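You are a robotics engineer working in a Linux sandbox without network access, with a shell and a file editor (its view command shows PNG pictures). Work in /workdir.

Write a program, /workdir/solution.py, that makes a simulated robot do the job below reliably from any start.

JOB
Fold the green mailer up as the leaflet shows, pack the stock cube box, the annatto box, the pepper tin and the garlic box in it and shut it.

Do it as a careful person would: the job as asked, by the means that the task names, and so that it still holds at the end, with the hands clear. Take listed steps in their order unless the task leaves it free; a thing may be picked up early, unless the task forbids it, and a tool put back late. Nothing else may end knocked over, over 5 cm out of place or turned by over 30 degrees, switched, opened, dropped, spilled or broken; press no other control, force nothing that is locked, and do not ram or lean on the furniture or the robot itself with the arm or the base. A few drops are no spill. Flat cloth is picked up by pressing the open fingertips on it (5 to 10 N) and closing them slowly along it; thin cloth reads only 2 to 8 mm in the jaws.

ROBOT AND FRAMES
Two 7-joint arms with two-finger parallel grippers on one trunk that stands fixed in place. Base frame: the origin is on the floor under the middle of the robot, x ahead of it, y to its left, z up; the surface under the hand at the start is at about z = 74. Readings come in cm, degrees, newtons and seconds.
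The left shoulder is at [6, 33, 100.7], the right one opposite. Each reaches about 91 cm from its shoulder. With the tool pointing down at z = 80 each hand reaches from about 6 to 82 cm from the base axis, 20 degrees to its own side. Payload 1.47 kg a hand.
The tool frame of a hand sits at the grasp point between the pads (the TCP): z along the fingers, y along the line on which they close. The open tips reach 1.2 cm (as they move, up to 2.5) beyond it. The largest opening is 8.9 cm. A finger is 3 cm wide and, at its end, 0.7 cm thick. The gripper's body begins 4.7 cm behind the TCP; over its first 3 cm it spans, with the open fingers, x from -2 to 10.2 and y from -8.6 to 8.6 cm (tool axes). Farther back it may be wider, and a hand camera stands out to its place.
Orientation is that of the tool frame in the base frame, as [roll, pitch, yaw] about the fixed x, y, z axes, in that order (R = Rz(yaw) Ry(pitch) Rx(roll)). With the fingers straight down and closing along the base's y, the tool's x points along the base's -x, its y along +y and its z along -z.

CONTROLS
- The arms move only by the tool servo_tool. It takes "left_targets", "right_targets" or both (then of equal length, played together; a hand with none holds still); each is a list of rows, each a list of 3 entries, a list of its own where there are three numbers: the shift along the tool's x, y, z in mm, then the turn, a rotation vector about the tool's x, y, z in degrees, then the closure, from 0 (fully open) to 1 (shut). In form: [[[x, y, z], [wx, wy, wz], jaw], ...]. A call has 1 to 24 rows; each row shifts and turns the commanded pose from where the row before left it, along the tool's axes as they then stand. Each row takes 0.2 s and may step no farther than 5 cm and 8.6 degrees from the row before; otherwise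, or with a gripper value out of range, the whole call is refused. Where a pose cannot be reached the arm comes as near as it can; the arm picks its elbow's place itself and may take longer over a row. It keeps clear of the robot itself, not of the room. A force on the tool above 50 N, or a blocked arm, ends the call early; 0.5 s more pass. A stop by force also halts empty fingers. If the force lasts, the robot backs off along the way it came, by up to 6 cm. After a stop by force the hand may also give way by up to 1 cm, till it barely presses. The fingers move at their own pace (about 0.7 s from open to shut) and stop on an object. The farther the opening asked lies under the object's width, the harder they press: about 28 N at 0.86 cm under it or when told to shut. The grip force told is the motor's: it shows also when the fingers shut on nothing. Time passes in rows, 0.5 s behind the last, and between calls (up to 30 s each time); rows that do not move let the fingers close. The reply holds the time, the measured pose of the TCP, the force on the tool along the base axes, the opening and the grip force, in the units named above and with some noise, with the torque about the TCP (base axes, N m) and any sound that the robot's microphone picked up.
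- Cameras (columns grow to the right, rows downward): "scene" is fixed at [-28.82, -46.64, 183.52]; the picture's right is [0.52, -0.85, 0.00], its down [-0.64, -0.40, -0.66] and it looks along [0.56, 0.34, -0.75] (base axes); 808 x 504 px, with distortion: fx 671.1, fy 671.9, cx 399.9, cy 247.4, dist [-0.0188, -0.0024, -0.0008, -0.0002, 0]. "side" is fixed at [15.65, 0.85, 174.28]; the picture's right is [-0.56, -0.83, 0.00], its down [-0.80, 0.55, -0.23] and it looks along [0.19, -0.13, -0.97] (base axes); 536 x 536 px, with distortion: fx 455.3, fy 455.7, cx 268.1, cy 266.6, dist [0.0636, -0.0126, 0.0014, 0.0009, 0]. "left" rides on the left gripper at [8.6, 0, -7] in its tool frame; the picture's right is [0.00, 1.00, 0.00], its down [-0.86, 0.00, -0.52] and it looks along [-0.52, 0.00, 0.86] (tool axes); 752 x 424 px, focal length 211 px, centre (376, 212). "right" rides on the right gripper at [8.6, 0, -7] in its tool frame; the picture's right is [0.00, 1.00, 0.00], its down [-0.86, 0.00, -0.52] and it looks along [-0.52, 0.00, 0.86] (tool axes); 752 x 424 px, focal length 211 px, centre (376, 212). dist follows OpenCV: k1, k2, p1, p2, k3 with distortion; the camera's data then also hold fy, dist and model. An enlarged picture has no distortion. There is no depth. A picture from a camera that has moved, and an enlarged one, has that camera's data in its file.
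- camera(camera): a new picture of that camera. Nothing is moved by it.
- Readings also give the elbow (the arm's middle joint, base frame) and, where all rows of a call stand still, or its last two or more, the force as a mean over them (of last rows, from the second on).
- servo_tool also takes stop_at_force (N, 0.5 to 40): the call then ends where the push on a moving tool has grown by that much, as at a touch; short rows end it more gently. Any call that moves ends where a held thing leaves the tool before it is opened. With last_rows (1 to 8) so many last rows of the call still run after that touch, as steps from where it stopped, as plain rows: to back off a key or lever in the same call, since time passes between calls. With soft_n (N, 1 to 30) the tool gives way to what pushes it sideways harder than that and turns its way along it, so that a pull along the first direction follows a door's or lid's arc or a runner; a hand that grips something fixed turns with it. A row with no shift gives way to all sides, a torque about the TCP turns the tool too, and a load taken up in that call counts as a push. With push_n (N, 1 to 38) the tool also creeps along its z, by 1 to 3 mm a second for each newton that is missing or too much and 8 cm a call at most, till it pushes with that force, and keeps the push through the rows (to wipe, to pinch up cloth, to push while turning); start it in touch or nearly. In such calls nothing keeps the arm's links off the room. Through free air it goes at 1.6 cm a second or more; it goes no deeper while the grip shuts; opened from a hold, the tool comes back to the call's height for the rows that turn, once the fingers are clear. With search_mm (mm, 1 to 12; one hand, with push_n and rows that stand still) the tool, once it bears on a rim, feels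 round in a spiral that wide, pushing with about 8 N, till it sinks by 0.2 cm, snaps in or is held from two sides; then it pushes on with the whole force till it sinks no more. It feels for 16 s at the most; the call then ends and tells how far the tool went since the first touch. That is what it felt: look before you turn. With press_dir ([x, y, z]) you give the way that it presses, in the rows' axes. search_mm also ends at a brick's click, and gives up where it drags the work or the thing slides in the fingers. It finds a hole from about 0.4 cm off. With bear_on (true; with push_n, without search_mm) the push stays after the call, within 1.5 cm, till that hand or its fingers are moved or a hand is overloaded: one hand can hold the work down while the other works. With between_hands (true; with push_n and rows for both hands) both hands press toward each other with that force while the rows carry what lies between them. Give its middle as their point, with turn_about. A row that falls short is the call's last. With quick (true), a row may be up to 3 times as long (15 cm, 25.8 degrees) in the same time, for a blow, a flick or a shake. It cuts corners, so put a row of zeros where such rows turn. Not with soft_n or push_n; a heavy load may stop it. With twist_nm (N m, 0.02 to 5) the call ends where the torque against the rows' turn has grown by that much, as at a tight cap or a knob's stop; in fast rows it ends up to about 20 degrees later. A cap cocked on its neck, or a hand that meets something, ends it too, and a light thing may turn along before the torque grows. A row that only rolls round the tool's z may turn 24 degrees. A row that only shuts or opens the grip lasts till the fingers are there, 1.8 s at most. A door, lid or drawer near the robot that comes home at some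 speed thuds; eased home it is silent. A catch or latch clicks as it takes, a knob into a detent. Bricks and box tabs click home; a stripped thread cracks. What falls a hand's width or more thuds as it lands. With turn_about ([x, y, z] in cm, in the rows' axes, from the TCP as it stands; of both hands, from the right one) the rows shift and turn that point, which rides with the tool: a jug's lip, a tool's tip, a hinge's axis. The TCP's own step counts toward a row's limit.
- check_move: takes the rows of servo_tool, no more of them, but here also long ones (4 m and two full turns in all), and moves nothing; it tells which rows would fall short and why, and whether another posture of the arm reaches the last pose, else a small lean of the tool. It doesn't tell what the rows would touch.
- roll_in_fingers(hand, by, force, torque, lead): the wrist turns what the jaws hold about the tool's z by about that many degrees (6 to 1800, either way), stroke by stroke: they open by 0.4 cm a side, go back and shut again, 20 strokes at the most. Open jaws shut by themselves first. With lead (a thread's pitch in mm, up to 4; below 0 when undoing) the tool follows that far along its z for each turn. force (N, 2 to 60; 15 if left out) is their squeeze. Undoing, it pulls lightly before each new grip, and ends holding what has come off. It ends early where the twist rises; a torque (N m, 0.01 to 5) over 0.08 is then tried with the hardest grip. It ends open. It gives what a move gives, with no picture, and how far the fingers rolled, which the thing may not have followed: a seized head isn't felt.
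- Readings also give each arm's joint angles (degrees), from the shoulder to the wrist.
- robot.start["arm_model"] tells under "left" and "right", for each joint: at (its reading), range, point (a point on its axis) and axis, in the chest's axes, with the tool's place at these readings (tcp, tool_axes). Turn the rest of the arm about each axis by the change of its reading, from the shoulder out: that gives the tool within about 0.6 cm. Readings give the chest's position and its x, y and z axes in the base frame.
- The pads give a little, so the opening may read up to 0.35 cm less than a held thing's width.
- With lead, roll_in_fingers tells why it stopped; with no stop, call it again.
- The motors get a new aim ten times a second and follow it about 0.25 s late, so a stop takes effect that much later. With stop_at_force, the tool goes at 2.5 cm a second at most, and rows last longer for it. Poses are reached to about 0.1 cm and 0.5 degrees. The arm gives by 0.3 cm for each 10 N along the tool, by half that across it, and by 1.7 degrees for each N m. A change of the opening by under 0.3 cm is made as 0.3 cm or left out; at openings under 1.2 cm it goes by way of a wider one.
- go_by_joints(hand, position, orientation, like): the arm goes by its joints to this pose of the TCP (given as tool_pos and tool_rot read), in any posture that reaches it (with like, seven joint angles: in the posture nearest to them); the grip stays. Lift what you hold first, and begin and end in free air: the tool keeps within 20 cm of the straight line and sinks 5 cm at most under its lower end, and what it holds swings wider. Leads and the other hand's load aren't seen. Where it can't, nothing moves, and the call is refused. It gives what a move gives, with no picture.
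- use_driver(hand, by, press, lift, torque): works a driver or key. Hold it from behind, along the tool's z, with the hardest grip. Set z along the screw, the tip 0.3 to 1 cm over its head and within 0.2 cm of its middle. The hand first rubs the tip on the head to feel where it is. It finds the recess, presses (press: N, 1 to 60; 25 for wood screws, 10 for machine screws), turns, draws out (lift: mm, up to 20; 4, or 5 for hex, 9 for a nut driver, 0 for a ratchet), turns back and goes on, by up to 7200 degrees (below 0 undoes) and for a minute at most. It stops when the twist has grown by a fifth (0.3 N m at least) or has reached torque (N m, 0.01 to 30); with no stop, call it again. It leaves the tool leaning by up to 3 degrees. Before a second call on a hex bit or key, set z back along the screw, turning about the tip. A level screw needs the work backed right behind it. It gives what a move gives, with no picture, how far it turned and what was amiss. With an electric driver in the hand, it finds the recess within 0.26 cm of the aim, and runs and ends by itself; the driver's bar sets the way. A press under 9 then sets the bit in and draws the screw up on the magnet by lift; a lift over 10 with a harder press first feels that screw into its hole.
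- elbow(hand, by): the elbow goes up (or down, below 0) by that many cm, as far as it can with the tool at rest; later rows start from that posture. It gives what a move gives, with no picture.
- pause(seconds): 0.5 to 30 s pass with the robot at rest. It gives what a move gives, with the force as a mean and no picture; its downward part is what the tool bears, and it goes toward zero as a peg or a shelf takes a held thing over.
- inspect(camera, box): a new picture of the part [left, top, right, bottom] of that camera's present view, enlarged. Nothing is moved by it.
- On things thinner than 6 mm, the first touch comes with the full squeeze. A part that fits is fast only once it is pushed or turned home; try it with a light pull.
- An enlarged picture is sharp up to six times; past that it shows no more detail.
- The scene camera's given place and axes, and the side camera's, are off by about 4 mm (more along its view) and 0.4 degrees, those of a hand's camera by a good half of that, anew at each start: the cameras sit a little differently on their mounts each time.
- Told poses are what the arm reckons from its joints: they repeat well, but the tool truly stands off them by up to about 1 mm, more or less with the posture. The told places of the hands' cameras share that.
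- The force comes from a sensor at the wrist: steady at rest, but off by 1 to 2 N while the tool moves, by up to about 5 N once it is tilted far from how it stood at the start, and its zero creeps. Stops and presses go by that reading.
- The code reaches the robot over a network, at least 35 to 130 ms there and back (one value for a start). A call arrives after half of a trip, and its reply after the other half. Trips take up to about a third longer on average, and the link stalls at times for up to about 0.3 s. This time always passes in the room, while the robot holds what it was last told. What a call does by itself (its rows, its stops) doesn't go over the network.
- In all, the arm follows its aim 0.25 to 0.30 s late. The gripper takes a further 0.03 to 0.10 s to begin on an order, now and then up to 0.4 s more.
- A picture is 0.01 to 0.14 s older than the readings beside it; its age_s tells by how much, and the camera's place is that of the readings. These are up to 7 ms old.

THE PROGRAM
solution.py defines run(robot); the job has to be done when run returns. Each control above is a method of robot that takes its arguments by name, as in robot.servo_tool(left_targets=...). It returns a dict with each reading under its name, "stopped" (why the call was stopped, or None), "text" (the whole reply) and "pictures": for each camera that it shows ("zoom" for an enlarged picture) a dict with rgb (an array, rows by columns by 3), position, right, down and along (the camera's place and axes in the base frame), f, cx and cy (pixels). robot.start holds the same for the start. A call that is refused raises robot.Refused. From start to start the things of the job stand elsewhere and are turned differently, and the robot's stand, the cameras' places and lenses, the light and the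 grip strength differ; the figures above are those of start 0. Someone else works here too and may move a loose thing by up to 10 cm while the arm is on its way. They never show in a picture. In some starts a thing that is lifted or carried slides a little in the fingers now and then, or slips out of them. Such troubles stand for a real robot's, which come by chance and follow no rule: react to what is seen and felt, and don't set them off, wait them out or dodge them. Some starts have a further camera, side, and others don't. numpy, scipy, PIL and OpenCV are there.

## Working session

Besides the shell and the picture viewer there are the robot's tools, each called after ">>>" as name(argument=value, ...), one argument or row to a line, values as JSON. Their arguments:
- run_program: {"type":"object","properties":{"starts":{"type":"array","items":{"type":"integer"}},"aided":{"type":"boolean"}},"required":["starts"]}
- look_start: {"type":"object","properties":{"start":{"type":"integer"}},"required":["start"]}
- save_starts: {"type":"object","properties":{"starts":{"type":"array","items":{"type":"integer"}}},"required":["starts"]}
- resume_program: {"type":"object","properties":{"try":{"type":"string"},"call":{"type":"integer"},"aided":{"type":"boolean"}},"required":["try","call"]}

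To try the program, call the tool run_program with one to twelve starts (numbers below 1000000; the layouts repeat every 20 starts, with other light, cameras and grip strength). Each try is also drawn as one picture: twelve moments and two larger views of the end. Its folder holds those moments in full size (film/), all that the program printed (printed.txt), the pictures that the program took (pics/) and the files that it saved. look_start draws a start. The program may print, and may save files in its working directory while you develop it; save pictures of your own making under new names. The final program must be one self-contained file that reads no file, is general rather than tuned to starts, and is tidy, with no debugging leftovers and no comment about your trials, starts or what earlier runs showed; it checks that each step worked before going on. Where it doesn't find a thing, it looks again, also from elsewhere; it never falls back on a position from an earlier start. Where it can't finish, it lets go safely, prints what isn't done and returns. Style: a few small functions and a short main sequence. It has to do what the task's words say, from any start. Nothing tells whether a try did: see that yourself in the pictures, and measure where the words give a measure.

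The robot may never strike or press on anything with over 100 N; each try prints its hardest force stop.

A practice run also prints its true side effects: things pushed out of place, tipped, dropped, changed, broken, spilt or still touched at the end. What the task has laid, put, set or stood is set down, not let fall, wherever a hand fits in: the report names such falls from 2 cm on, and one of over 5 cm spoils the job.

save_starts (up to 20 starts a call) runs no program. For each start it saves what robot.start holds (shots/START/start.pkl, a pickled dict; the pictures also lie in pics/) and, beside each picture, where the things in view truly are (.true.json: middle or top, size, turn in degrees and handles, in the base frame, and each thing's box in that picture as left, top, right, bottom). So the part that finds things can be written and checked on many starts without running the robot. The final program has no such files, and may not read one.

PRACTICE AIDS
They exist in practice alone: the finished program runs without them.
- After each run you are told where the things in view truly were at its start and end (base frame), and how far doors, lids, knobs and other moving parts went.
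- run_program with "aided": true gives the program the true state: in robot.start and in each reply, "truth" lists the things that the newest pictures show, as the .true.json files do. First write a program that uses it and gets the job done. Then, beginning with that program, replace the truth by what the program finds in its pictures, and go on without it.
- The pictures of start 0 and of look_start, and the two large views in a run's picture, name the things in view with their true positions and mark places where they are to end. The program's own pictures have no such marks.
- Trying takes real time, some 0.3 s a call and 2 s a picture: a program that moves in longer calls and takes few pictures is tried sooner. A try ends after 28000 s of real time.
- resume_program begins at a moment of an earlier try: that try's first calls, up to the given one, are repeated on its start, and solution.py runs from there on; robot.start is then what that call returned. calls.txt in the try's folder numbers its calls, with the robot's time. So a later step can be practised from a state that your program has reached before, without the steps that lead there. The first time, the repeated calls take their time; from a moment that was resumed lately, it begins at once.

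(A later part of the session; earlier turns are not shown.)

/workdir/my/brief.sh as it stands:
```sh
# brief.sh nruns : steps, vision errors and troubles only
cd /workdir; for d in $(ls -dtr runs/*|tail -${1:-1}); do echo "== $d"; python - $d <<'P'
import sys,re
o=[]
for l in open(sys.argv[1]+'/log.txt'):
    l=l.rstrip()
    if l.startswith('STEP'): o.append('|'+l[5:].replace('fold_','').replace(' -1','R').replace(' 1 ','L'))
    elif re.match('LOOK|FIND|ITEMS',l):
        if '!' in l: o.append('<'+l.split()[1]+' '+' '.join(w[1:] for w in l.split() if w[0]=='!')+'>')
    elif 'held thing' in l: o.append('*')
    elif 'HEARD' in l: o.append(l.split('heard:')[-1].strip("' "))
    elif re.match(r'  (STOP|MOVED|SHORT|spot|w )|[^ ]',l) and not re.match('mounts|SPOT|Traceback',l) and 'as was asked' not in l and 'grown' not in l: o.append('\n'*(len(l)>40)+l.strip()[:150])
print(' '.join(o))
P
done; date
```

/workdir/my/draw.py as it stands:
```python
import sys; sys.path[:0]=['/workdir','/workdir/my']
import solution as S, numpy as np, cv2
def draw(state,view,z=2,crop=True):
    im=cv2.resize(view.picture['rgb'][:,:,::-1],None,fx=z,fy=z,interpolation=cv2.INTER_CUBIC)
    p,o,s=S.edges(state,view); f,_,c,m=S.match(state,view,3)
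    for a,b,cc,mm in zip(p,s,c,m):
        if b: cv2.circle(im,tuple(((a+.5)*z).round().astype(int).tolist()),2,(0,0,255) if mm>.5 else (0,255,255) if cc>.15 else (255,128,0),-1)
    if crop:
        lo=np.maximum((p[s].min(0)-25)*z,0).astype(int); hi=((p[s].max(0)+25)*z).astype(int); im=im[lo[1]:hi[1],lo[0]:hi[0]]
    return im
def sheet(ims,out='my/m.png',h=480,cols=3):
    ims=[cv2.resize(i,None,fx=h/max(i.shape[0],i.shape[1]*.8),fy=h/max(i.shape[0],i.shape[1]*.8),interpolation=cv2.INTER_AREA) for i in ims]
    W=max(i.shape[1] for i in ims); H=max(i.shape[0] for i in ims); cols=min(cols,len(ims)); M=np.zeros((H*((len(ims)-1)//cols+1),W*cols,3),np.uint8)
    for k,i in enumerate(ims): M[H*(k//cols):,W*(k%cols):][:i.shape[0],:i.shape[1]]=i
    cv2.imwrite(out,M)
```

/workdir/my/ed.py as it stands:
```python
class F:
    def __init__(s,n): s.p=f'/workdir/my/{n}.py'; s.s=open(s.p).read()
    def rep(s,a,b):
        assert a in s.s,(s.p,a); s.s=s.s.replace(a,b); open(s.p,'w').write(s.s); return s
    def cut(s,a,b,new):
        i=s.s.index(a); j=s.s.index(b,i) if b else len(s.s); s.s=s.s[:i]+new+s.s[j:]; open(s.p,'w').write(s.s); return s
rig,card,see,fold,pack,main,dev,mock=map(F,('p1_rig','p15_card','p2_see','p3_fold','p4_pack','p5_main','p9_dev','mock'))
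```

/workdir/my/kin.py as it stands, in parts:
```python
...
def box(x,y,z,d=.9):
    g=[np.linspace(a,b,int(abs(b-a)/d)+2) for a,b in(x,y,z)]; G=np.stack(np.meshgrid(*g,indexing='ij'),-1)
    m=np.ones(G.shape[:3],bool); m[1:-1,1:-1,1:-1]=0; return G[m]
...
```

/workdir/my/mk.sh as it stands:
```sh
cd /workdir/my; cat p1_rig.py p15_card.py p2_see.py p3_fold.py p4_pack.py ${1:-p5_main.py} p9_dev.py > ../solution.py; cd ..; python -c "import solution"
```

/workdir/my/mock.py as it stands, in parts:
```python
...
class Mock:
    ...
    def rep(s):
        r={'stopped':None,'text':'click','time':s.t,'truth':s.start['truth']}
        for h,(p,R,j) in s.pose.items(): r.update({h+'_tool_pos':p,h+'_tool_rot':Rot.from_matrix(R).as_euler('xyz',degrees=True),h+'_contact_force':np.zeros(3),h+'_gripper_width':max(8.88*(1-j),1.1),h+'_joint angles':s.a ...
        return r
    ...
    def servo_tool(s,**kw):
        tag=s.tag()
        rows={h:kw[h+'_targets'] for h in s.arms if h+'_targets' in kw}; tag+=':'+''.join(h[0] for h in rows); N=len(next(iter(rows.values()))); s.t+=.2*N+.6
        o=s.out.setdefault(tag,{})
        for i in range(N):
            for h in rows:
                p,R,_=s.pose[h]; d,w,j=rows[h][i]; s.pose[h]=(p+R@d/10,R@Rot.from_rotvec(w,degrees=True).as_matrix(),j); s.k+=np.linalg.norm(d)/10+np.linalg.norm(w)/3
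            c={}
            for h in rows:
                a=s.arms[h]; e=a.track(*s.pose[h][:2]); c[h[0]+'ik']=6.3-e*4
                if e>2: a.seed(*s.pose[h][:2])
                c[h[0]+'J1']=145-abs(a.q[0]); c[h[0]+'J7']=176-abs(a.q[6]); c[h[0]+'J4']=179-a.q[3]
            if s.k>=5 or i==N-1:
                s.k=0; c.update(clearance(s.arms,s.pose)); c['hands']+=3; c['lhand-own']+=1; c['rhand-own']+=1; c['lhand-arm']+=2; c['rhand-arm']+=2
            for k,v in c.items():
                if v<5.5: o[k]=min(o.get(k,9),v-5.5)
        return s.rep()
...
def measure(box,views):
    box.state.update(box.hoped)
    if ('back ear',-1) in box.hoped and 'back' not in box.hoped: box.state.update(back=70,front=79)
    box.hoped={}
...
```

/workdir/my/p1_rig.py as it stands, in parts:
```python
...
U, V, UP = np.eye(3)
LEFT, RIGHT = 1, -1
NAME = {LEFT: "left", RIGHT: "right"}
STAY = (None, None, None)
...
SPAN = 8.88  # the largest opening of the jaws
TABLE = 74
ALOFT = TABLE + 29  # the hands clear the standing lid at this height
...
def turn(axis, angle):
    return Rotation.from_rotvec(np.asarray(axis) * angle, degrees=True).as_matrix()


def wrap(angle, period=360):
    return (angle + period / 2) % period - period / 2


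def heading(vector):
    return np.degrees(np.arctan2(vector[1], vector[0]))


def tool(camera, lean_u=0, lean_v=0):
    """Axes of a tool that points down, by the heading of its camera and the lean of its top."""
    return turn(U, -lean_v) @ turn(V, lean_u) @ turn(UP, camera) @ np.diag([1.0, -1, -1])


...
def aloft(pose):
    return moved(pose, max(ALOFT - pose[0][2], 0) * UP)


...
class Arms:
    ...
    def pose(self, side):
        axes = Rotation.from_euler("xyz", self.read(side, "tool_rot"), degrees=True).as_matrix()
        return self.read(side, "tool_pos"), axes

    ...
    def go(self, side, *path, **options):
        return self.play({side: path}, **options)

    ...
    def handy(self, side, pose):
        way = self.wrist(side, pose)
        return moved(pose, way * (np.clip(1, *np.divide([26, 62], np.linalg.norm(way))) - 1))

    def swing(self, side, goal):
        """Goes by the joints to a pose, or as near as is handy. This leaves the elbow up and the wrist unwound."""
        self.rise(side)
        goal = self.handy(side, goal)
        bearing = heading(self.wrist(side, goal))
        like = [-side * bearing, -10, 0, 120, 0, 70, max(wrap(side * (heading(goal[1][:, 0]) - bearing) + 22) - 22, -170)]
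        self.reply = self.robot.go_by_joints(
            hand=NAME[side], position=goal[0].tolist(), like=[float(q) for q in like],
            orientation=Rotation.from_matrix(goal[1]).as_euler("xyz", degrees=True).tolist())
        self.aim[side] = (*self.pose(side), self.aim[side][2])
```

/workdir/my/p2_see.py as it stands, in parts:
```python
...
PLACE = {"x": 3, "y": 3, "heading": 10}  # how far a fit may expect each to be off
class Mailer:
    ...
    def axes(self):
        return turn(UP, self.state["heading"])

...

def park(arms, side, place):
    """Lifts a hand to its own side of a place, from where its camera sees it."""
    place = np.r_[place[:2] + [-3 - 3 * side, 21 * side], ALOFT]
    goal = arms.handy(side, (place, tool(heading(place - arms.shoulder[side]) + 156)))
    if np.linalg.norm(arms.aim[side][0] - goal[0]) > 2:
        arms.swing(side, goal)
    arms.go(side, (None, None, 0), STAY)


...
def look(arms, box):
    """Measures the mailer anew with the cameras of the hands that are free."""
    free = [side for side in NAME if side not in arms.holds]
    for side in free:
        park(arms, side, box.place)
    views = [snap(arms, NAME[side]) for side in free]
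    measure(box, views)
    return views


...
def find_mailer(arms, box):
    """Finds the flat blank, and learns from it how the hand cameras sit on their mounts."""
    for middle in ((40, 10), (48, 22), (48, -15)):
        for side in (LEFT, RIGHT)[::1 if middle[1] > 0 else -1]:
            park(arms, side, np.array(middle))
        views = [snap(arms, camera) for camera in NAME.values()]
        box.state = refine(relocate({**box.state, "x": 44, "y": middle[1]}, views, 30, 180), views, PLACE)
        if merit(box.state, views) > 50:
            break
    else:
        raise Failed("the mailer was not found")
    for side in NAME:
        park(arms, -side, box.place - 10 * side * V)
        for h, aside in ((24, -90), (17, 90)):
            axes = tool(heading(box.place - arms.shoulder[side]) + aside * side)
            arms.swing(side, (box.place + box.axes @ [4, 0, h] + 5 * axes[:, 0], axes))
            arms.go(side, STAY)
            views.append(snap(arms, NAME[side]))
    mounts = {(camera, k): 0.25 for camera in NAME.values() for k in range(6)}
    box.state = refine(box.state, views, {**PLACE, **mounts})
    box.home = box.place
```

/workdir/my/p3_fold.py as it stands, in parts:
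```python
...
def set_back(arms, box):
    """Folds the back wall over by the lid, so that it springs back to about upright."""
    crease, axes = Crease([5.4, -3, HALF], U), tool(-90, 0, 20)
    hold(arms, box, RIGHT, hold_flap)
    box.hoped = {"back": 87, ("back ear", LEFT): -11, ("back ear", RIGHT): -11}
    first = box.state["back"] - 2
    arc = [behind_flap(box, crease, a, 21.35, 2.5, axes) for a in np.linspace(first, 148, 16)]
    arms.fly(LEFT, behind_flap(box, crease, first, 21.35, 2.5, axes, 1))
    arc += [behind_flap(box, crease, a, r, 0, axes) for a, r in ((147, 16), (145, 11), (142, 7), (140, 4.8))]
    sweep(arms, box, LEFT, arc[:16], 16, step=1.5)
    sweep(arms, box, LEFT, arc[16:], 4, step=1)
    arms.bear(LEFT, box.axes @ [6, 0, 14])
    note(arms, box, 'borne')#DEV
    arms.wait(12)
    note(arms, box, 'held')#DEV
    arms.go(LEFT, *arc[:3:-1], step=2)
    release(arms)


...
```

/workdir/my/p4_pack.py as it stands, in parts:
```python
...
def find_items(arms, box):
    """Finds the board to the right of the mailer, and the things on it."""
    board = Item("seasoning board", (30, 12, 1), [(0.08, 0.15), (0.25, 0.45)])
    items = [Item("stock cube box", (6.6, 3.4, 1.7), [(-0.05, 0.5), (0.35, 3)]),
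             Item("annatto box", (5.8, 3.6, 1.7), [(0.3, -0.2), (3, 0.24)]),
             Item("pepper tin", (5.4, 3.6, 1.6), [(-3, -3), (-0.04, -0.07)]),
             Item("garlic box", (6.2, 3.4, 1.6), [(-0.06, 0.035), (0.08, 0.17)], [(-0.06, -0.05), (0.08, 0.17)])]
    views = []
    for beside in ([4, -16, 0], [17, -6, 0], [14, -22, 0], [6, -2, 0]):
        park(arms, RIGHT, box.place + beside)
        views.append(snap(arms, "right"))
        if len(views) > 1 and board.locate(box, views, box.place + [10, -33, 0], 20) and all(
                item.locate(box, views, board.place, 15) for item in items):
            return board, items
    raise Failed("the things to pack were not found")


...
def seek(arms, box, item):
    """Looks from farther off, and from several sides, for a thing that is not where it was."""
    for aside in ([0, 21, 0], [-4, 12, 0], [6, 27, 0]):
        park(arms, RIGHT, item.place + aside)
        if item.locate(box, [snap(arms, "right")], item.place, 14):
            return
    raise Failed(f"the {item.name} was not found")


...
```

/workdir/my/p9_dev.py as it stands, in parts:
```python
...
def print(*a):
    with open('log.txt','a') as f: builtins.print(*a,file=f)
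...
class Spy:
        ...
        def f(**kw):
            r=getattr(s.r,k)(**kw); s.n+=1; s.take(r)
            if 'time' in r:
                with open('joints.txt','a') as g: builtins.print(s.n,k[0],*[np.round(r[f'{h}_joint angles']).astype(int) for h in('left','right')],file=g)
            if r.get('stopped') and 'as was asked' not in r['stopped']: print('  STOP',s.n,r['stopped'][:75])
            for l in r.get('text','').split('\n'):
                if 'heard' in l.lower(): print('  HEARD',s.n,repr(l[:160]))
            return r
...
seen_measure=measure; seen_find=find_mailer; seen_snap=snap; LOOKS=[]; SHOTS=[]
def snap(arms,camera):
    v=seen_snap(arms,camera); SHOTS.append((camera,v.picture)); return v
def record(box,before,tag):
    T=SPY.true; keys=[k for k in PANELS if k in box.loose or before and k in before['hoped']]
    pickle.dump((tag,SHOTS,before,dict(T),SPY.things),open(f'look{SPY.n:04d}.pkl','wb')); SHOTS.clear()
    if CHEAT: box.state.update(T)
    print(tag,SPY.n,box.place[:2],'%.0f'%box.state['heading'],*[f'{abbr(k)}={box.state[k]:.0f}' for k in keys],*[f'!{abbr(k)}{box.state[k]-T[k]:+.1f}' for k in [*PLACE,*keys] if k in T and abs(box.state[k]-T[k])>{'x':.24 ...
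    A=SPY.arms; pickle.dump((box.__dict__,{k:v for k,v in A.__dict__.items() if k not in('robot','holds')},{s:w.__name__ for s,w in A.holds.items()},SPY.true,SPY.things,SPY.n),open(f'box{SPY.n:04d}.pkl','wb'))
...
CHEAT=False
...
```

>>> run_program(
  starts=[11,14,4],
  aided=true,
)

```text
start 11: the program ran to its end; ended at 1329 s after 622 calls; force stops 0; side effects: none; picture: runs/061_start11/film.png
truly, at the start (base frame, cm): green mailer middle [44.8, 21.9, 74.1], turned -111.0 degrees; stock cube box middle [55.4, -18.9, 75.8], turned 102.0 degrees; green mailer inside top [45.2, 21.8, 74.3], turned -111.0 degrees; annatto box middle [48.7, -20.8, 75.8], turned 95.0 degrees; pepper tin middle [41.6, -21.2, 75.8], turned 101.0 degrees; garlic box middle [34.9, -23.1, 75.8], turned 97.0 degrees; seasoning board middle [44.5, -21.1, 75.6], turned 99.0 degrees; green mailer right outer wall middle [40.4, 10.5, 74.1], turned to -0.0 degrees (shut 90.0, open 0.0); green mailer right back ear middle [48.4, 8.4, 74.1], turned to 0.0 degrees (shut 90.0, open 0.0); green mailer right wall top middle [39.3, 7.4, 74.1], turned to 0.0 degrees (shut 90.0, open 0.0); green mailer back wall middle [52.6, 19.0, 74.1], turned to -0.0 degrees (shut 90.0, open 0.0); green mailer right front ear middle [33.1, 14.2, 74.1], turned to -0.0 degrees (shut 90.0, open 0.0); green mailer right inner wall middle [38.2, 4.5, 74.1], turned to 0.0 degrees (shut 90.0, open 0.0); green mailer front wall middle [37.1, 24.9, 74.1], turned to 0.0 degrees (shut 90.0, open 0.0); green mailer right lid wing middle [56.5, 6.4, 74.1], turned to 0.0 degrees (shut 90.0, open 0.0); green mailer lid middle [60.2, 16.1, 74.1], turned to -0.0 degrees (shut 90.0, open 0.0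)
truly, at the end (base frame, cm): green mailer middle [44.7, 20.6, 74.1], turned -73.0 degrees; stock cube box middle [44.3, 23.6, 75.1], turned -163.0 degrees; annatto box middle [45.4, 17.5, 75.1], turned -164.0 degrees; pepper tin middle [45.9, 17.9, 76.8], turned -163.0 degrees; garlic box middle [43.9, 23.3, 76.8], turned -163.0 degrees; green mailer left wall top middle [42.1, 29.3, 80.0], turned to 79.2 degrees (shut 90.0, open 0.0); green mailer right wall top middle [47.3, 12.0, 80.0], turned to 81.8 degrees (shut 90.0, open 0.0); green mailer right front ear middle [44.3, 11.1, 77.0], turned to 89.5 degrees (shut 90.0, open 0.0); green mailer right lid wing middle [47.0, 12.9, 77.7], turned to 92.9 degrees (shut 90.0, open 0.0); green mailer left lid wing middle [42.3, 28.4, 77.7], turned to 93.0 degrees (shut 90.0, open 0.0); green mailer left outer wall middle [42.0, 29.6, 77.1], turned to 89.6 degrees (shut 90.0, open 0.0); green mailer right outer wall middle [47.4, 11.7, 77.1], turned to 89.6 degrees (shut 90.0, open 0.0); green mailer left inner wall middle [42.2, 28.9, 77.2], turned to 99.9 degrees (shut 90.0, open 0.0); green mailer right inner wall middle [47.2, 12.4, 77.2], turned to 97.4 degrees (shut 90.0, open 0.0); green mailer left front ear middle [39.1, 28.4, 77.0], turned to 89.5 degrees (shut 90.0, open 0.0); green mailer left back ear middle [44.9, 30.1, 76.9], turned to 89.5 degrees (shut 90.0, open 0.0)
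truly, parts that move: green mailer right outer wall turns from 90 (shut) to 0 (open) degrees: -0 at the start, -0 to 90.4 on the way, 89.6 at the end; green mailer right back ear turns from 90 (shut) to 0 (open) degrees: 0 at the start, -21.6 to 151.5 on the way, 89.5 at the end; green mailer right wall top turns from 90 (shut) to 0 (open) degrees: 0 at the start, -0.4 to 98.4 on the way, 81.8 at the end; green mailer back wall turns from 90 (shut) to 0 (open) degrees: -0 at the start, -0.1 to 145.5 on the way, 91.3 at the end; green mailer right front ear turns from 90 (shut) to 0 (open) degrees: -0 at the start, -6.1 to 151.6 on the way, 89.5 at the end; green mailer right inner wall turns from 90 (shut) to 0 (open) degrees: 0 at the start, 0 to 108.6 on the way, 97.4 at the end; green mailer front wall turns from 90 (shut) to 0 (open) degrees: 0 at the start, 0 to 139 on the way, 89.1 at the end; green mailer right lid wing turns from 90 (shut) to 0 (open) degrees: 0 at the start, 0 to 156.6 on the way, 92.9 at the end

start 14: the program ran to its end; ended at 33 s after 19 calls; force stops 0; side effects: none; picture: runs/061_start14/film.png
truly, at the start (base frame, cm): green mailer middle [31.1, 28.2, 74.1], turned -87.0 degrees; stock cube box middle [60.0, -3.4, 75.8], turned 100.0 degrees; green mailer inside top [31.5, 28.2, 74.3], turned -87.0 degrees; annatto box middle [53.1, -5.1, 75.8], turned 93.0 degrees; pepper tin middle [46.1, -5.2, 75.8], turned 99.0 degrees; garlic box middle [39.2, -6.8, 75.8], turned 95.0 degrees; seasoning board middle [48.9, -5.2, 75.6], turned 97.0 degrees; green mailer back wall middle [39.4, 28.6, 74.1], turned to -0.0 degrees (shut 90.0, open 0.0); green mailer right back ear middle [39.9, 17.3, 74.1],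 turned to 0.0 degrees (shut 90.0, open 0.0); green mailer lid middle [47.6, 29.0, 74.1], turned to -0.0 degrees (shut 90.0, open 0.0); green mailer right outer wall middle [31.8, 15.9, 74.1], turned to -0.0 degrees (shut 90.0, open 0.0); green mailer right lid wing middle [48.2, 18.7, 74.1], turned to 0.0 degrees (shut 90.0, open 0.0); green mailer right inner wall middle [32.1, 9.5, 74.1], turned to 0.0 degrees (shut 90.0, open 0.0); green mailer left back ear middle [38.7, 39.9, 74.1], turned to 0.0 degrees (shut 90.0, open 0.0); green mailer right wall top middle [32.0, 12.7, 74.1], turned to 0.0 degrees (shut 90.0, open 0.0); green mailer front wall middle [22.9, 27.7, 74.1], turned to 0.0 degrees (shut 90.0, open 0.0)
truly, at the end (base frame, cm): green mailer middle [31.1, 28.2, 74.1], turned -87.0 degrees; stock cube box middle [60.0, -3.4, 75.8], turned 100.0 degrees; green mailer inside top [31.5, 28.2, 74.3], turned -87.0 degrees; annatto box middle [53.1, -5.1, 75.8], turned 93.0 degrees; pepper tin middle [46.1, -5.2, 75.8], turned 99.0 degrees; garlic box middle [39.2, -6.8, 75.8], turned 95.0 degrees; green mailer right inner wall middle [32.1, 9.5, 74.1], turned to 0.0 degrees (shut 90.0, open 0.0); green mailer left inner wall middle [30.2, 46.8, 74.1], turned to 0.0 degrees (shut 90.0, open 0.0); green mailer right wall top middle [32.0, 12.7, 74.1], turned to 0.0 degrees (shut 90.0, open 0.0); green mailer left wall top middle [30.3, 43.6, 74.1], turned to 0.0 degrees (shut 90.0, open 0.0); seasoning board middle [48.9, -5.2, 75.6], turned 97.0 degrees; green mailer right outer wall middle [31.8, 15.9, 74.1], turned to -0.0 degrees (shut 90.0, open 0.0); green mailer left outer wall middle [30.5, 40.4, 74.1], turned to -0.0 degrees (shut 90.0, open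 0.0); green mailer left front ear middle [22.4, 39.1, 74.1], turned to -0.0 degrees (shut 90.0, open 0.0); green mailer right front ear middle [23.6, 16.4, 74.1], turned to -0.0 degrees (shut 90.0, open 0.0); green mailer right back ear middle [39.9, 17.3, 74.1], turned to 0.0 degrees (shut 90.0, open 0.0)
truly, parts that move: green mailer back wall turns from 90 (shut) to 0 (open) degrees: -0 at the start, -0 to -0 on the way, -0 at the end; green mailer right back ear turns from 90 (shut) to 0 (open) degrees: 0 at the start, 0 to 0 on the way, 0 at the end; green mailer lid turns from 90 (shut) to 0 (open) degrees: -0 at the start, -0 to -0 on the way, -0 at the end; green mailer right outer wall turns from 90 (shut) to 0 (open) degrees: -0 at the start, -0 to -0 on the way, -0 at the end; green mailer right lid wing turns from 90 (shut) to 0 (open) degrees: 0 at the start, 0 to 0 on the way, 0 at the end; green mailer right inner wall turns from 90 (shut) to 0 (open) degrees: 0 at the start, 0 to 0 on the way, 0 at the end; green mailer left back ear turns from 90 (shut) to 0 (open) degrees: 0 at the start, 0 to 0 on the way, 0 at the end; green mailer right wall top turns from 90 (shut) to 0 (open) degrees: 0 at the start, 0 to 0 on the way, 0 at the end

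start 4: the program ran to its end; ended at 483 s after 234 calls; force stops 0; side effects: none; picture: runs/061_start4/film.png
truly, at the start (base frame, cm): green mailer middle [33.3, 2.8, 74.1], turned -80.0 degrees; stock cube box middle [29.0, -36.2, 75.8], turned -58.0 degrees; green mailer inside top [33.7, 2.9, 74.3], turned -80.0 degrees; annatto box middle [34.7, -32.1, 75.8], turned -65.0 degrees; pepper tin middle [41.2, -29.3, 75.8], turned -59.0 degrees; garlic box middle [46.9, -25.2, 75.8], turned -63.0 degrees; green mailer back wall middle [41.5, 4.3, 74.1], turned to -0.0 degrees (shut 90.0, open 0.0); green mailer lid middle [49.5, 5.6, 74.1], turned to -0.0 degrees (shut 90.0, open 0.0); green mailer right lid wing middle [51.3, -4.5, 74.1], turned to 0.0 degrees (shut 90.0, open 0.0); green mailer right back ear middle [43.2, -7.0, 74.1], turned to 0.0 degrees (shut 90.0, open 0.0); green mailer tuck flap middle [57.1, 7.0, 74.1], turned to -0.0 degrees (shut 90.0, open 0.0); green mailer right outer wall middle [35.3, -9.2, 74.1], turned to -0.0 degrees (shut 90.0, open 0.0); green mailer left lid wing middle [47.8, 15.8, 74.1], turned to 0.0 degrees (shut 90.0, open 0.0); green mailer right wall top middle [35.9, -12.4, 74.1], turned to 0.0 degrees (shut 90.0, open 0.0); green mailer left back ear middle [39.4, 15.4, 74.1], turned to 0.0 degrees (shut 90.0, open 0.0); green mailer right inner wall middle [36.4, -15.6, 74.1], turned to 0.0 degrees (shut 90.0, open 0.0)
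truly, at the end (base frame, cm): green mailer middle [37.6, 3.1, 74.2], turned -75.0 degrees; stock cube box middle [29.0, -36.2, 75.8], turned -58.0 degrees; green mailer inside top [38.0, 3.3, 74.3], turned -75.0 degrees; annatto box middle [34.7, -32.1, 75.8], turned -65.0 degrees; pepper tin middle [41.2, -29.3, 75.8], turned -59.0 degrees; garlic box middle [46.9, -25.2, 75.8], turned -63.0 degrees; green mailer left lid wing middle [43.1, 15.4, 84.8], turned to 0.4 degrees (shut 90.0, open 0.0); green mailer right lid wing middle [48.6, -4.5, 84.8], turned to 0.4 degrees (shut 90.0, open 0.0); green mailer tuck flap middle [47.9, 6.0, 92.2], turned to 1.1 degrees (shut 90.0, open 0.0); green mailer right front ear middle [36.2, -6.9, 77.5], turned to 81.0 degrees (shut 90.0, open 0.0); green mailer left front ear middle [28.5, 12.4, 76.8], turned to -0.9 degrees (shut 90.0, open 0.0); green mailer left inner wall middle [32.6, 21.1, 74.2], turned to -0.0 degrees (shut 90.0, open 0.0); green mailer left back ear middle [40.9, 15.8, 76.7], turned to -8.9 degrees (shut 90.0, open 0.0); green mailer right inner wall middle [42.5, -14.8, 74.2], turned to 0.2 degrees (shut 90.0, open 0.0); green mailer left wall top middle [33.5, 18.1, 74.2], turned to 0.9 degrees (shut 90.0, open 0.0); green mailer right wall top middle [41.7, -11.8, 74.2], turned to -0.2 degrees (shut 90.0, open 0.0)
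truly, parts that move: green mailer back wall turns from 90 (shut) to 0 (open) degrees: -0 at the start, -0.1 to 145.4 on the way, 72.7 at the end; green mailer lid turns from 90 (shut) to 0 (open) degrees: -0 at the start, -0 to 15 on the way, 1.3 at the end; green mailer right lid wing turns from 90 (shut) to 0 (open) degrees: 0 at the start, 0 to 0.5 on the way, 0.4 at the end; green mailer right back ear turns from 90 (shut) to 0 (open) degrees: 0 at the start, -21.2 to 0.2 on the way, -8.9 at the end; green mailer tuck flap turns from 90 (shut) to 0 (open) degrees: -0 at the start, -0 to 1.9 on the way, 1.1 at the end; green mailer right outer wall turns from 90 (shut) to 0 (open) degrees: -0 at the start, -0 to 0.4 on the way, 0 at the end; green mailer left lid wing turns from 90 (shut) to 0 (open) degrees: 0 at the start, 0 to 0.5 on the way, 0.4 at the end; green mailer right wall top turns from 90 (shut) to 0 (open) degrees: 0 at the start, -0.5 to 0.3 on the way, -0.2 at the end
```

```bash
cd /workdir && sh my/brief.sh 3
```

```text
== runs/061_start14
reply = self.robot.go_by_joints( 
Refused: it found no way there; nothing moved
== runs/061_start4
|32 crease_walls <85 front+25.3> |85 set_back <93 front+24.9> * <120 front+25.1> <127 front+37.5> <137 front+37.7 back+13.1 lid+3.2> <145 x+0.4 front+40.4 back+13.9 lid+3.6> <155 front+41.0 back+13.7 lid+4.5> <163 front+41.5 back+13.4 lid+4.4> <173 front+41.8 back+13.3 lid+5.6> |173 earR front <182 front+41.8 back+14.0 lid+5.9> <195 front+36.3 back+12.9 lid+5.8> |195 earR front 
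Trying again: the hand met something on its way down <210 front+36.8 back+13.2 lid+6.1> |210 earR front <218 front+36.6 back+13.1 lid+6.5> 
Trying again: the hand met something on its way down * <234 front+36.9 back+13.2 lid+7.6 Rfe-21.1> <run_path>.Stuck: fold ear did not work
== runs/061_start11
|33 crease_walls |89 set_back * <125 front-4.8 back+2.6 Lbe-6.7> |141 earR front <149 front+4.6> <162 front+5.9> |162 earR back <175 x+0.2 back+10.4> |175 nudge back * <184 back+10.4 lid+3.3> <193 back+9.7 lid+4.0> 
Trying again: the hand met something on its way down |208 nudge back |228 earLfront * |257 earLback |270 roll_side 1 w 0.91 |289 click_home 1 click, click <299 lid+3.4> |299 roll_sideR <314 x+0.3> w 0.91 <333 x+0.2> |333 click_homeR click, click <343 x+0.3> |343 wingR |355 wing 1 <370 x+0.3> |390 put_in stock cube box 3 set 0.8 |416 put_in annatto box -3 set 0.8 |442 put_in pepper tin -3 set 2.5 |468 put_in garlic box 3 set 2.8 |494 lower_lid |508 crease_tuck <532 y-0.9 heading+4.2 lid-4.0> |532 tuck_in * <556 lid-11.7 tuck+21.4> |556 tuck_in <565 lid-12.1> 
MOVED 571 stock cube box [44.0, 23.3, 75.1] [44.4, 23.5, 75.1] 
MOVED 571 annatto box [45.1, 17.3, 75.1] [45.5, 17.5, 75.1] 
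MOVED 571 garlic box [43.5, 23.1, 76.8] [43.9, 23.3, 76.8] * <589 lid-11.2 tuck+20.6> |589 tuck_in <598 lid-12.1> * <622 lid-11.1 tuck+19.9> <run_path>.Stuck: tuck in did not work
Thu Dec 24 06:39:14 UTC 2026
```

```bash
cd /workdir && export OMP_NUM_THREADS=1 OPENBLAS_NUM_THREADS=1; python my/ev.py '061_*' 85 175 532 556
```

```text
061_start11 <175 x+0.2 back+10 64/105> <532 y-0.9 heading+4.2 lid*-4 44/47> <556 lid*-12 135/122>
061_start4 <85 front*+25 169/148>
looks 4 max 2.3s
```

View /workdir/my/m.png

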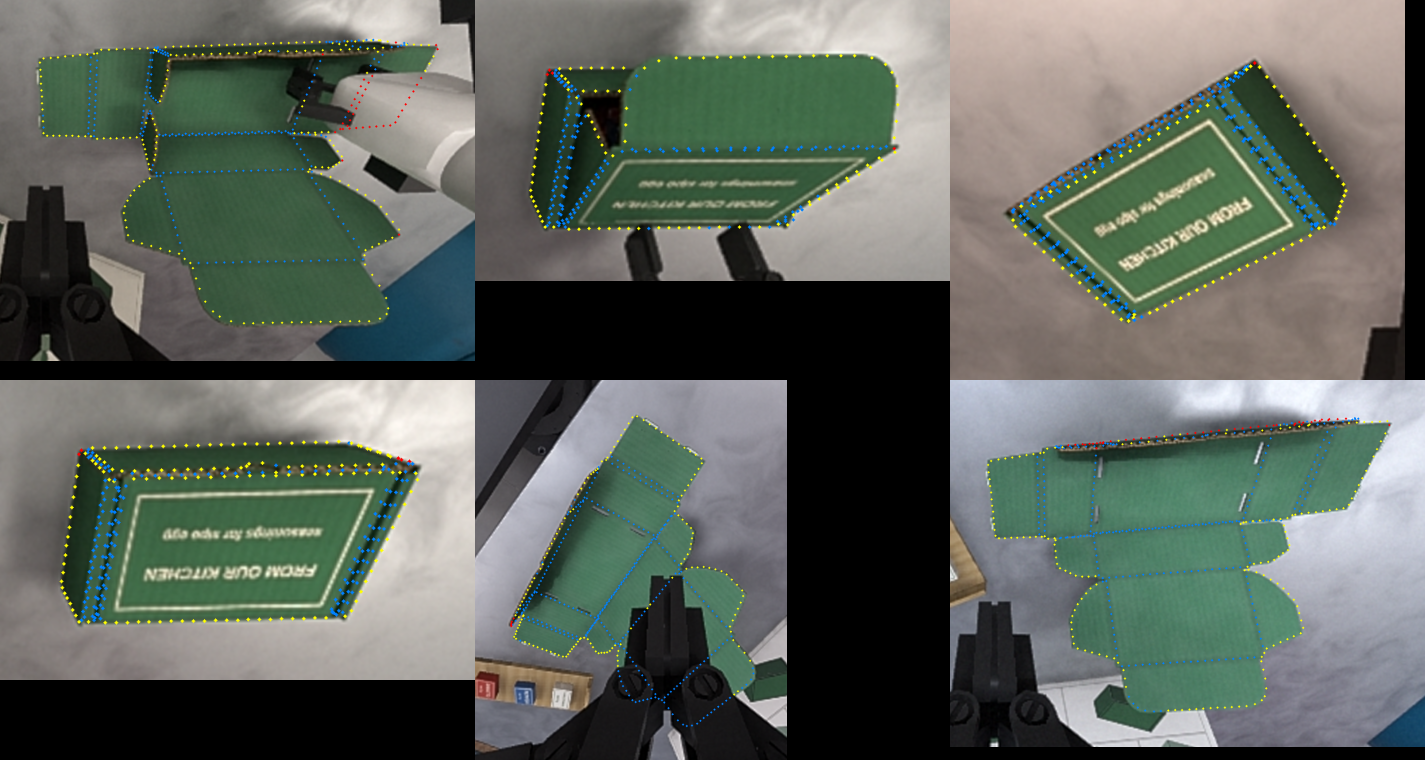

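```bash
cd /workdir && tail -9 runs/061_start14/joints.txt; cd my; python - <<'E'
from ed import *
see.cut("def park","def snap",'''def park(arms, side, place, facing=0):
    """Lifts a hand to its own side of a place, which its camera then sees between the open fingers."""
    place = place + turn(UP, facing) @ [0, 21 * side, 0]
    goal = arms.handy(side, aloft((place, tool(facing + 90 * side), SPAN)))
    if np.abs(arms.aim[side][1] - goal[1]).max() > 0.2 or arms.aim[side][0][2] < ALOFT - 1:
        arms.swing(side, goal)
    arms.go(side, goal, STAY)


''')
see.cut("    free = [side for","    measure(box, views)",'''    views = []
    for side in sorted(NAME.keys() - arms.holds, key=lambda s: arms.aim[s][0][2]):
        for u in (6 + 3 * side, -8 + 3 * side):
            park(arms, side, box.place + u * box.axes[:, 0], box.state["heading"])
            views.append(snap(arms, NAME[side]))
''')
see.rep("((40, 10), (48, 22), (48, -15))","((42, 12), (50, 25), (50, -10))").rep("park(arms, side, np.array(middle))","park(arms, side, np.array([*middle, TABLE]))")
see.cut("        park(arms, -side, box.place - 10","    mounts =",'''        for u, v, h, camera in ((6, 8, 16, 90), (16, 17, 22, 20), (-3, 21, 29, 90)):
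            arms.swing(side, box.pose([u, v * side, h], tool(camera * side), at=np.zeros(3)))
            arms.go(side, STAY)
            views.append(snap(arms, NAME[side]))
''')
pack.rep("([4, -16, 0], [17, -6, 0], [14, -22, 0], [6, -2, 0])","([10, -10, 0], [6, -24, 0], [20, -16, 0], [0, -4, 0])").rep("([0, 21, 0], [-4, 12, 0], [6, 27, 0])","([0, 19, 0], [-9, 12, 0], [6, 24, 0])")
dev.rep("if CHEAT: box.state.update(T)","if CHEAT: box.state.update({k:T[k] for k in [*PLACE,*keys] if k in T})")
E
cd ..; sed -i 's/^CHEAT=.*/CHEAT=True/' my/p9_dev.py; sh my/mk.sh; export OMP_NUM_THREADS=1 OPENBLAS_NUM_THREADS=1;  python my/mock.py 9 14 19 4 17 8 2>&1 | grep -E '^(find|look|put|seek)'
```

```text
8 s [-18 -42  16 140  11  80 144] [  54  -17   -3  124   -1   73 -155]
9 g [ 34 -36 -12 146  -8  70 -75] [  54  -17   -3  124   -1   73 -155]
10 s [ 34 -36 -12 146  -8  70 -75] [  54  -17   -3  124   -1   73 -155]
12 s [ 34 -37 -11 138  -7  78 -75] [  54  -17   -3  124   -1   73 -155]
13 g [-30 -34  29 154  19  58  63] [  54  -17   -3  124   -1   73 -155]
14 s [-30 -34  29 154  19  58  63] [  54  -17   -3  124   -1   73 -155]
16 s [-30 -39  23 138  14  79  64] [  54  -17   -3  124   -1   73 -155]
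17 g [-76 -33  17 135  10  77 147] [  54  -17   -3  124   -1   73 -155]
18 s [-76 -32  17 135  10  77 146] [  54  -17   -3  124   -1   73 -155]
find_mailer/find_mailer:r SWING 9:68|rik 9:73|rJ1 9:11
look/park:r rJ1 9:24|arms 14:11|rhand-arm 14:8
look/park:l lJ4 9:3 14:3|arms 14:11|rhand-arm 14:8
```

```bash
cd /workdir/my; python - <<'E'
from ed import *
rig.rep("""        like = [-side * bearing, -10, 0, 120, 0, 70, max(wrap(side * (heading(goal[1][:, 0]) - bearing) + 22) - 22, -170)]
""","""        twist = wrap(side * (heading(goal[1][:, 0]) - bearing))
        like = [-side * bearing, -10, 0, 120, 0, 70, -170 if side == LEFT and twist > 158 else twist]
""")
mock.rep("                if v<5.5: o[k]","                if v<-3 and sys.argv[1:]: print('#',s.n,k,[f.function for f in inspect.stack(0)][3:8],*[np.round(s.pose[h][0]) for h in s.arms],*[s.arms[h].q.round() for h in s.arms])\n                if v<5.5: o[k]")
E
cd ..; sh my/mk.sh; export OMP_NUM_THREADS=1 OPENBLAS_NUM_THREADS=1;  python my/mock.py 9 14 2>&1 | grep -E '^(#|find|look|put|seek)' | tail -6
```

```text
# 14 arms ['park', 'look', 'attempt', 'until', 'main'] [45. 29. 99.] [ 21.   7. 103.] [-106.  -74.   59.  123.   72.  121. -140.] [ 61. -11.   7. 118.   1.  73. 155.]
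# 14 arms ['park', 'look', 'attempt', 'until', 'main'] [45. 29. 99.] [ 21.   7. 103.] [-106.  -74.   59.  123.   72.  121. -140.] [ 61. -11.   7. 118.   1.  73. 155.]
# 14 arms ['rise', 'swing', 'park', 'look', 'attempt'] [ 45.  29. 103.] [ 21.   7. 103.] [-107.  -70.   56.  118.   69.  124. -138.] [ 61. -11.   7. 118.   1.  73. 155.]
look/park:r rJ7 9:1|arms 14:11|rhand-arm 14:8
look/park:l lJ4 9:3 14:3|arms 14:11|rhand-arm 14:8
```

```bash
cd /workdir/my; python - <<'E'
from ed import *
fold.rep("np.linspace(first, 148, 16)]","np.linspace(first, 130, 16)]").rep("((147, 16), (145, 11)","((138, 16.5), (144, 14), (145, 11)")
E
cd ..; sh my/mk.sh; export OMP_NUM_THREADS=1 OPENBLAS_NUM_THREADS=1;  python my/mock.py 16 14 2>&1 | grep -E '^(#|set_b|look|put|seek)' | tail -6
```

```text
look/park:l lJ4 14:3 16:1
look/park:r arms 14:1
set_back:l lJ4 14:1
```

>>> run_program(
  starts=[14,4],
  aided=true,
)

```text
start 14: the program ran to its end; ended at 838 s after 404 calls; force stops 0; side effects: mailer right front ear is still touched; mailer right back ear is still touched; picture: runs/062_start14/film.png
truly, at the start (base frame, cm): green mailer middle [31.1, 28.2, 74.1], turned -87.0 degrees; stock cube box middle [60.0, -3.4, 75.8], turned 100.0 degrees; green mailer inside top [31.5, 28.2, 74.3], turned -87.0 degrees; annatto box middle [53.1, -5.1, 75.8], turned 93.0 degrees; pepper tin middle [46.1, -5.2, 75.8], turned 99.0 degrees; garlic box middle [39.2, -6.8, 75.8], turned 95.0 degrees; seasoning board middle [48.9, -5.2, 75.6], turned 97.0 degrees; green mailer back wall middle [39.4, 28.6, 74.1], turned to -0.0 degrees (shut 90.0, open 0.0); green mailer right back ear middle [39.9, 17.3, 74.1], turned to 0.0 degrees (shut 90.0, open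 0.0); green mailer lid middle [47.6, 29.0, 74.1], turned to -0.0 degrees (shut 90.0, open 0.0); green mailer right outer wall middle [31.8, 15.9, 74.1], turned to -0.0 degrees (shut 90.0, open 0.0); green mailer right lid wing middle [48.2, 18.7, 74.1], turned to 0.0 degrees (shut 90.0, open 0.0); green mailer right inner wall middle [32.1, 9.5, 74.1], turned to 0.0 degrees (shut 90.0, open 0.0); green mailer left back ear middle [38.7, 39.9, 74.1], turned to 0.0 degrees (shut 90.0, open 0.0); green mailer right wall top middle [32.0, 12.7, 74.1], turned to 0.0 degrees (shut 90.0, open 0.0); green mailer front wall middle [22.9, 27.7, 74.1], turned to 0.0 degrees (shut 90.0, open 0.0)
truly, at the end (base frame, cm): green mailer middle [40.1, 28.3, 74.1], turned -72.0 degrees; stock cube box middle [60.0, -3.4, 75.8], turned 100.0 degrees; green mailer inside top [40.5, 28.4, 74.3], turned -72.0 degrees; annatto box middle [53.1, -5.1, 75.8], turned 93.0 degrees; pepper tin middle [46.1, -5.2, 75.8], turned 99.0 degrees; garlic box middle [39.2, -6.8, 75.8], turned 95.0 degrees; green mailer left front ear middle [34.1, 35.7, 77.2], turned to 91.2 degrees (shut 90.0, open 0.0); green mailer right front ear middle [39.6, 18.7, 77.2], turned to 89.9 degrees (shut 90.0, open 0.0); green mailer right back ear middle [45.9, 20.7, 77.1], turned to 90.0 degrees (shut 90.0, open 0.0); green mailer right outer wall middle [43.9, 16.6, 74.2], turned to 0.3 degrees (shut 90.0, open 0.0); green mailer left outer wall middle [36.3, 39.9, 74.1], turned to -0.0 degrees (shut 90.0, open 0.0); green mailer right wall top middle [44.8, 13.6, 74.2], turned to -0.2 degrees (shut 90.0, open 0.0); green mailer left back ear middle [40.4, 37.8, 77.1], turned to 91.8 degrees (shut 90.0, open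 0.0); green mailer left wall top middle [35.3, 43.0, 74.2], turned to 0.5 degrees (shut 90.0, open 0.0); green mailer front wall middle [34.6, 26.5, 77.0], turned to 83.2 degrees (shut 90.0, open 0.0); green mailer right lid wing middle [49.0, 20.3, 85.2], turned to 0.4 degrees (shut 90.0, open 0.0)
truly, parts that move: green mailer back wall turns from 90 (shut) to 0 (open) degrees: -0 at the start, -0.1 to 145.5 on the way, 85.9 at the end; green mailer right back ear turns from 90 (shut) to 0 (open) degrees: 0 at the start, -21.6 to 151.4 on the way, 90 at the end; green mailer lid turns from 90 (shut) to 0 (open) degrees: -0 at the start, -0.1 to 7.4 on the way, 1.1 at the end; green mailer right outer wall turns from 90 (shut) to 0 (open) degrees: -0 at the start, -1.3 to 0.3 on the way, 0.3 at the end; green mailer right lid wing turns from 90 (shut) to 0 (open) degrees: 0 at the start, 0 to 0.5 on the way, 0.4 at the end; green mailer right inner wall turns from 90 (shut) to 0 (open) degrees: 0 at the start, 0 to 0.9 on the way, 0.1 at the end; green mailer left back ear turns from 90 (shut) to 0 (open) degrees: 0 at the start, -9.3 to 154.7 on the way, 91.8 at the end; green mailer right wall top turns from 90 (shut) to 0 (open) degrees: 0 at the start, -0.4 to 1 on the way, -0.2 at the end

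start 4: the program ran to its end; ended at 796 s after 396 calls; force stops 0; side effects: mailer left side is still touched; mailer left inner is still touched; picture: runs/062_start4/film.png
truly, at the start (base frame, cm): green mailer middle [33.3, 2.8, 74.1], turned -80.0 degrees; stock cube box middle [29.0, -36.2, 75.8], turned -58.0 degrees; green mailer inside top [33.7, 2.9, 74.3], turned -80.0 degrees; annatto box middle [34.7, -32.1, 75.8], turned -65.0 degrees; pepper tin middle [41.2, -29.3, 75.8], turned -59.0 degrees; garlic box middle [46.9, -25.2, 75.8], turned -63.0 degrees; green mailer back wall middle [41.5, 4.3, 74.1], turned to -0.0 degrees (shut 90.0, open 0.0); green mailer lid middle [49.5, 5.6, 74.1], turned to -0.0 degrees (shut 90.0, open 0.0); green mailer right lid wing middle [51.3, -4.5, 74.1], turned to 0.0 degrees (shut 90.0, open 0.0); green mailer right back ear middle [43.2, -7.0, 74.1], turned to 0.0 degrees (shut 90.0, open 0.0); green mailer tuck flap middle [57.1, 7.0, 74.1], turned to -0.0 degrees (shut 90.0, open 0.0); green mailer right outer wall middle [35.3, -9.2, 74.1], turned to -0.0 degrees (shut 90.0, open 0.0); green mailer left lid wing middle [47.8, 15.8, 74.1], turned to 0.0 degrees (shut 90.0, open 0.0); green mailer right wall top middle [35.9, -12.4, 74.1], turned to 0.0 degrees (shut 90.0, open 0.0); green mailer left back ear middle [39.4, 15.4, 74.1], turned to 0.0 degrees (shut 90.0, open 0.0); green mailer right inner wall middle [36.4, -15.6, 74.1], turned to 0.0 degrees (shut 90.0, open 0.0)
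truly, at the end (base frame, cm): green mailer middle [39.3, 8.8, 74.2], turned -84.0 degrees; stock cube box middle [29.0, -36.2, 75.8], turned -58.0 degrees; green mailer inside top [39.7, 8.8, 74.3], turned -84.0 degrees; annatto box middle [34.7, -32.1, 75.8], turned -65.0 degrees; pepper tin middle [41.2, -29.3, 75.8], turned -59.0 degrees; garlic box middle [46.9, -25.2, 75.8], turned -63.0 degrees; green mailer left wall top middle [38.3, 17.7, 80.0], turned to 81.5 degrees (shut 90.0, open 0.0); green mailer left inner wall middle [38.3, 17.4, 77.2], turned to 98.9 degrees (shut 90.0, open 0.0); green mailer left outer wall middle [38.3, 18.1, 77.1], turned to 89.7 degrees (shut 90.0, open 0.0); green mailer left front ear middle [35.3, 17.4, 77.0], turned to 89.5 degrees (shut 90.0, open 0.0); green mailer left back ear middle [41.3, 18.1, 77.0], turned to 89.5 degrees (shut 90.0, open 0.0); green mailer left lid wing middle [43.5, 19.6, 85.3], turned to 0.1 degrees (shut 90.0, open 0.0); green mailer front wall middle [33.9, 8.2, 77.0], turned to 89.5 degrees (shut 90.0, open 0.0); green mailer back wall middle [44.7, 9.4, 77.1], turned to 89.5 degrees (shut 90.0, open 0.0); green mailer lid middle [44.7, 9.3, 85.2], turned to 0.9 degrees (shut 90.0, open 0.0); green mailer right inner wall middle [40.2, 0.2, 77.1], turned to 90.3 degrees (shut 90.0, open 0.0)
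truly, parts that move: green mailer back wall turns from 90 (shut) to 0 (open) degrees: -0 at the start, -0.1 to 146 on the way, 89.5 at the end; green mailer lid turns from 90 (shut) to 0 (open) degrees: -0 at the start, -0.1 to 7.4 on the way, 0.9 at the end; green mailer right lid wing turns from 90 (shut) to 0 (open) degrees: 0 at the start, 0 to 0.5 on the way, 0.3 at the end; green mailer right back ear turns from 90 (shut) to 0 (open) degrees: 0 at the start, -22.8 to 151 on the way, 89.8 at the end; green mailer tuck flap turns from 90 (shut) to 0 (open) degrees: -0 at the start, -0 to 1.3 on the way, 0.9 at the end; green mailer right outer wall turns from 90 (shut) to 0 (open) degrees: -0 at the start, -1 to 90.4 on the way, 89.5 at the end; green mailer left lid wing turns from 90 (shut) to 0 (open) degrees: 0 at the start, 0 to 0.4 on the way, 0.1 at the end; green mailer right wall top turns from 90 (shut) to 0 (open) degrees: 0 at the start, -0.5 to 99.2 on the way, 89 at the end
```

```bash
cd /workdir && sh my/brief.sh 2
```

```text
== runs/062_start14
|32 crease_walls |86 crease_walls |142 crease_walls |203 set_back * |269 earR front |294 earR back |309 nudge back * |346 earLfront * |383 earLback 
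SHORT 0 n: row 7 (row 7: the arm would meet the robot's body; short by 2.6 cm and 0.0 degrees) [ -4. -18.   3. 175.  70.  12.  41.] 
SHORT -3 n: row 1 (row 1: the arm would meet the robot's body; short by 0.7 cm and 0.0 degrees) [ -4. -19.   4. 176.  69.  12.  42.] 
SHORT 6 n: row 1 (row 1: the arm would meet the robot's body; short by 0.8 cm and 0.0 degrees) [ -4. -19.   4. 176.  69.  12.  42.] Trying again: the left hand cannot reach 
SHORT 0 n: row 1 (row 1: the arm would meet the robot's body; short by 1.2 cm and 0.0 degrees) [ -4. -19.   4. 176.  69.  12.  42.] 
SHORT -3 n: row 1 (row 1: the arm would meet the robot's body; short by 0.9 cm and 0.0 degrees) [ -4. -19.   4. 176.  69.  12.  42.] 
SHORT 6 n: row 1 (row 1: the arm would meet the robot's body; short by 0.9 cm and 0.0 degrees) [ -4. -19.   4. 176.  69.  12.  42.] ll last): 
<run_path>.Failed: the left hand cannot reach
== runs/062_start4
|32 crease_walls |92 set_back * |156 earR front |181 earR back |196 nudge back * |232 earLfront * |269 earLback |284 roll_side 1 w 0.93 |305 click_home 1 click, click |317 roll_sideR * w 0.93 |360 click_homeR click, click |372 click_homeR |384 click_homeR 
<run_path>.Stuck: click home did not work
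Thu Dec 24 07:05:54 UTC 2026
```

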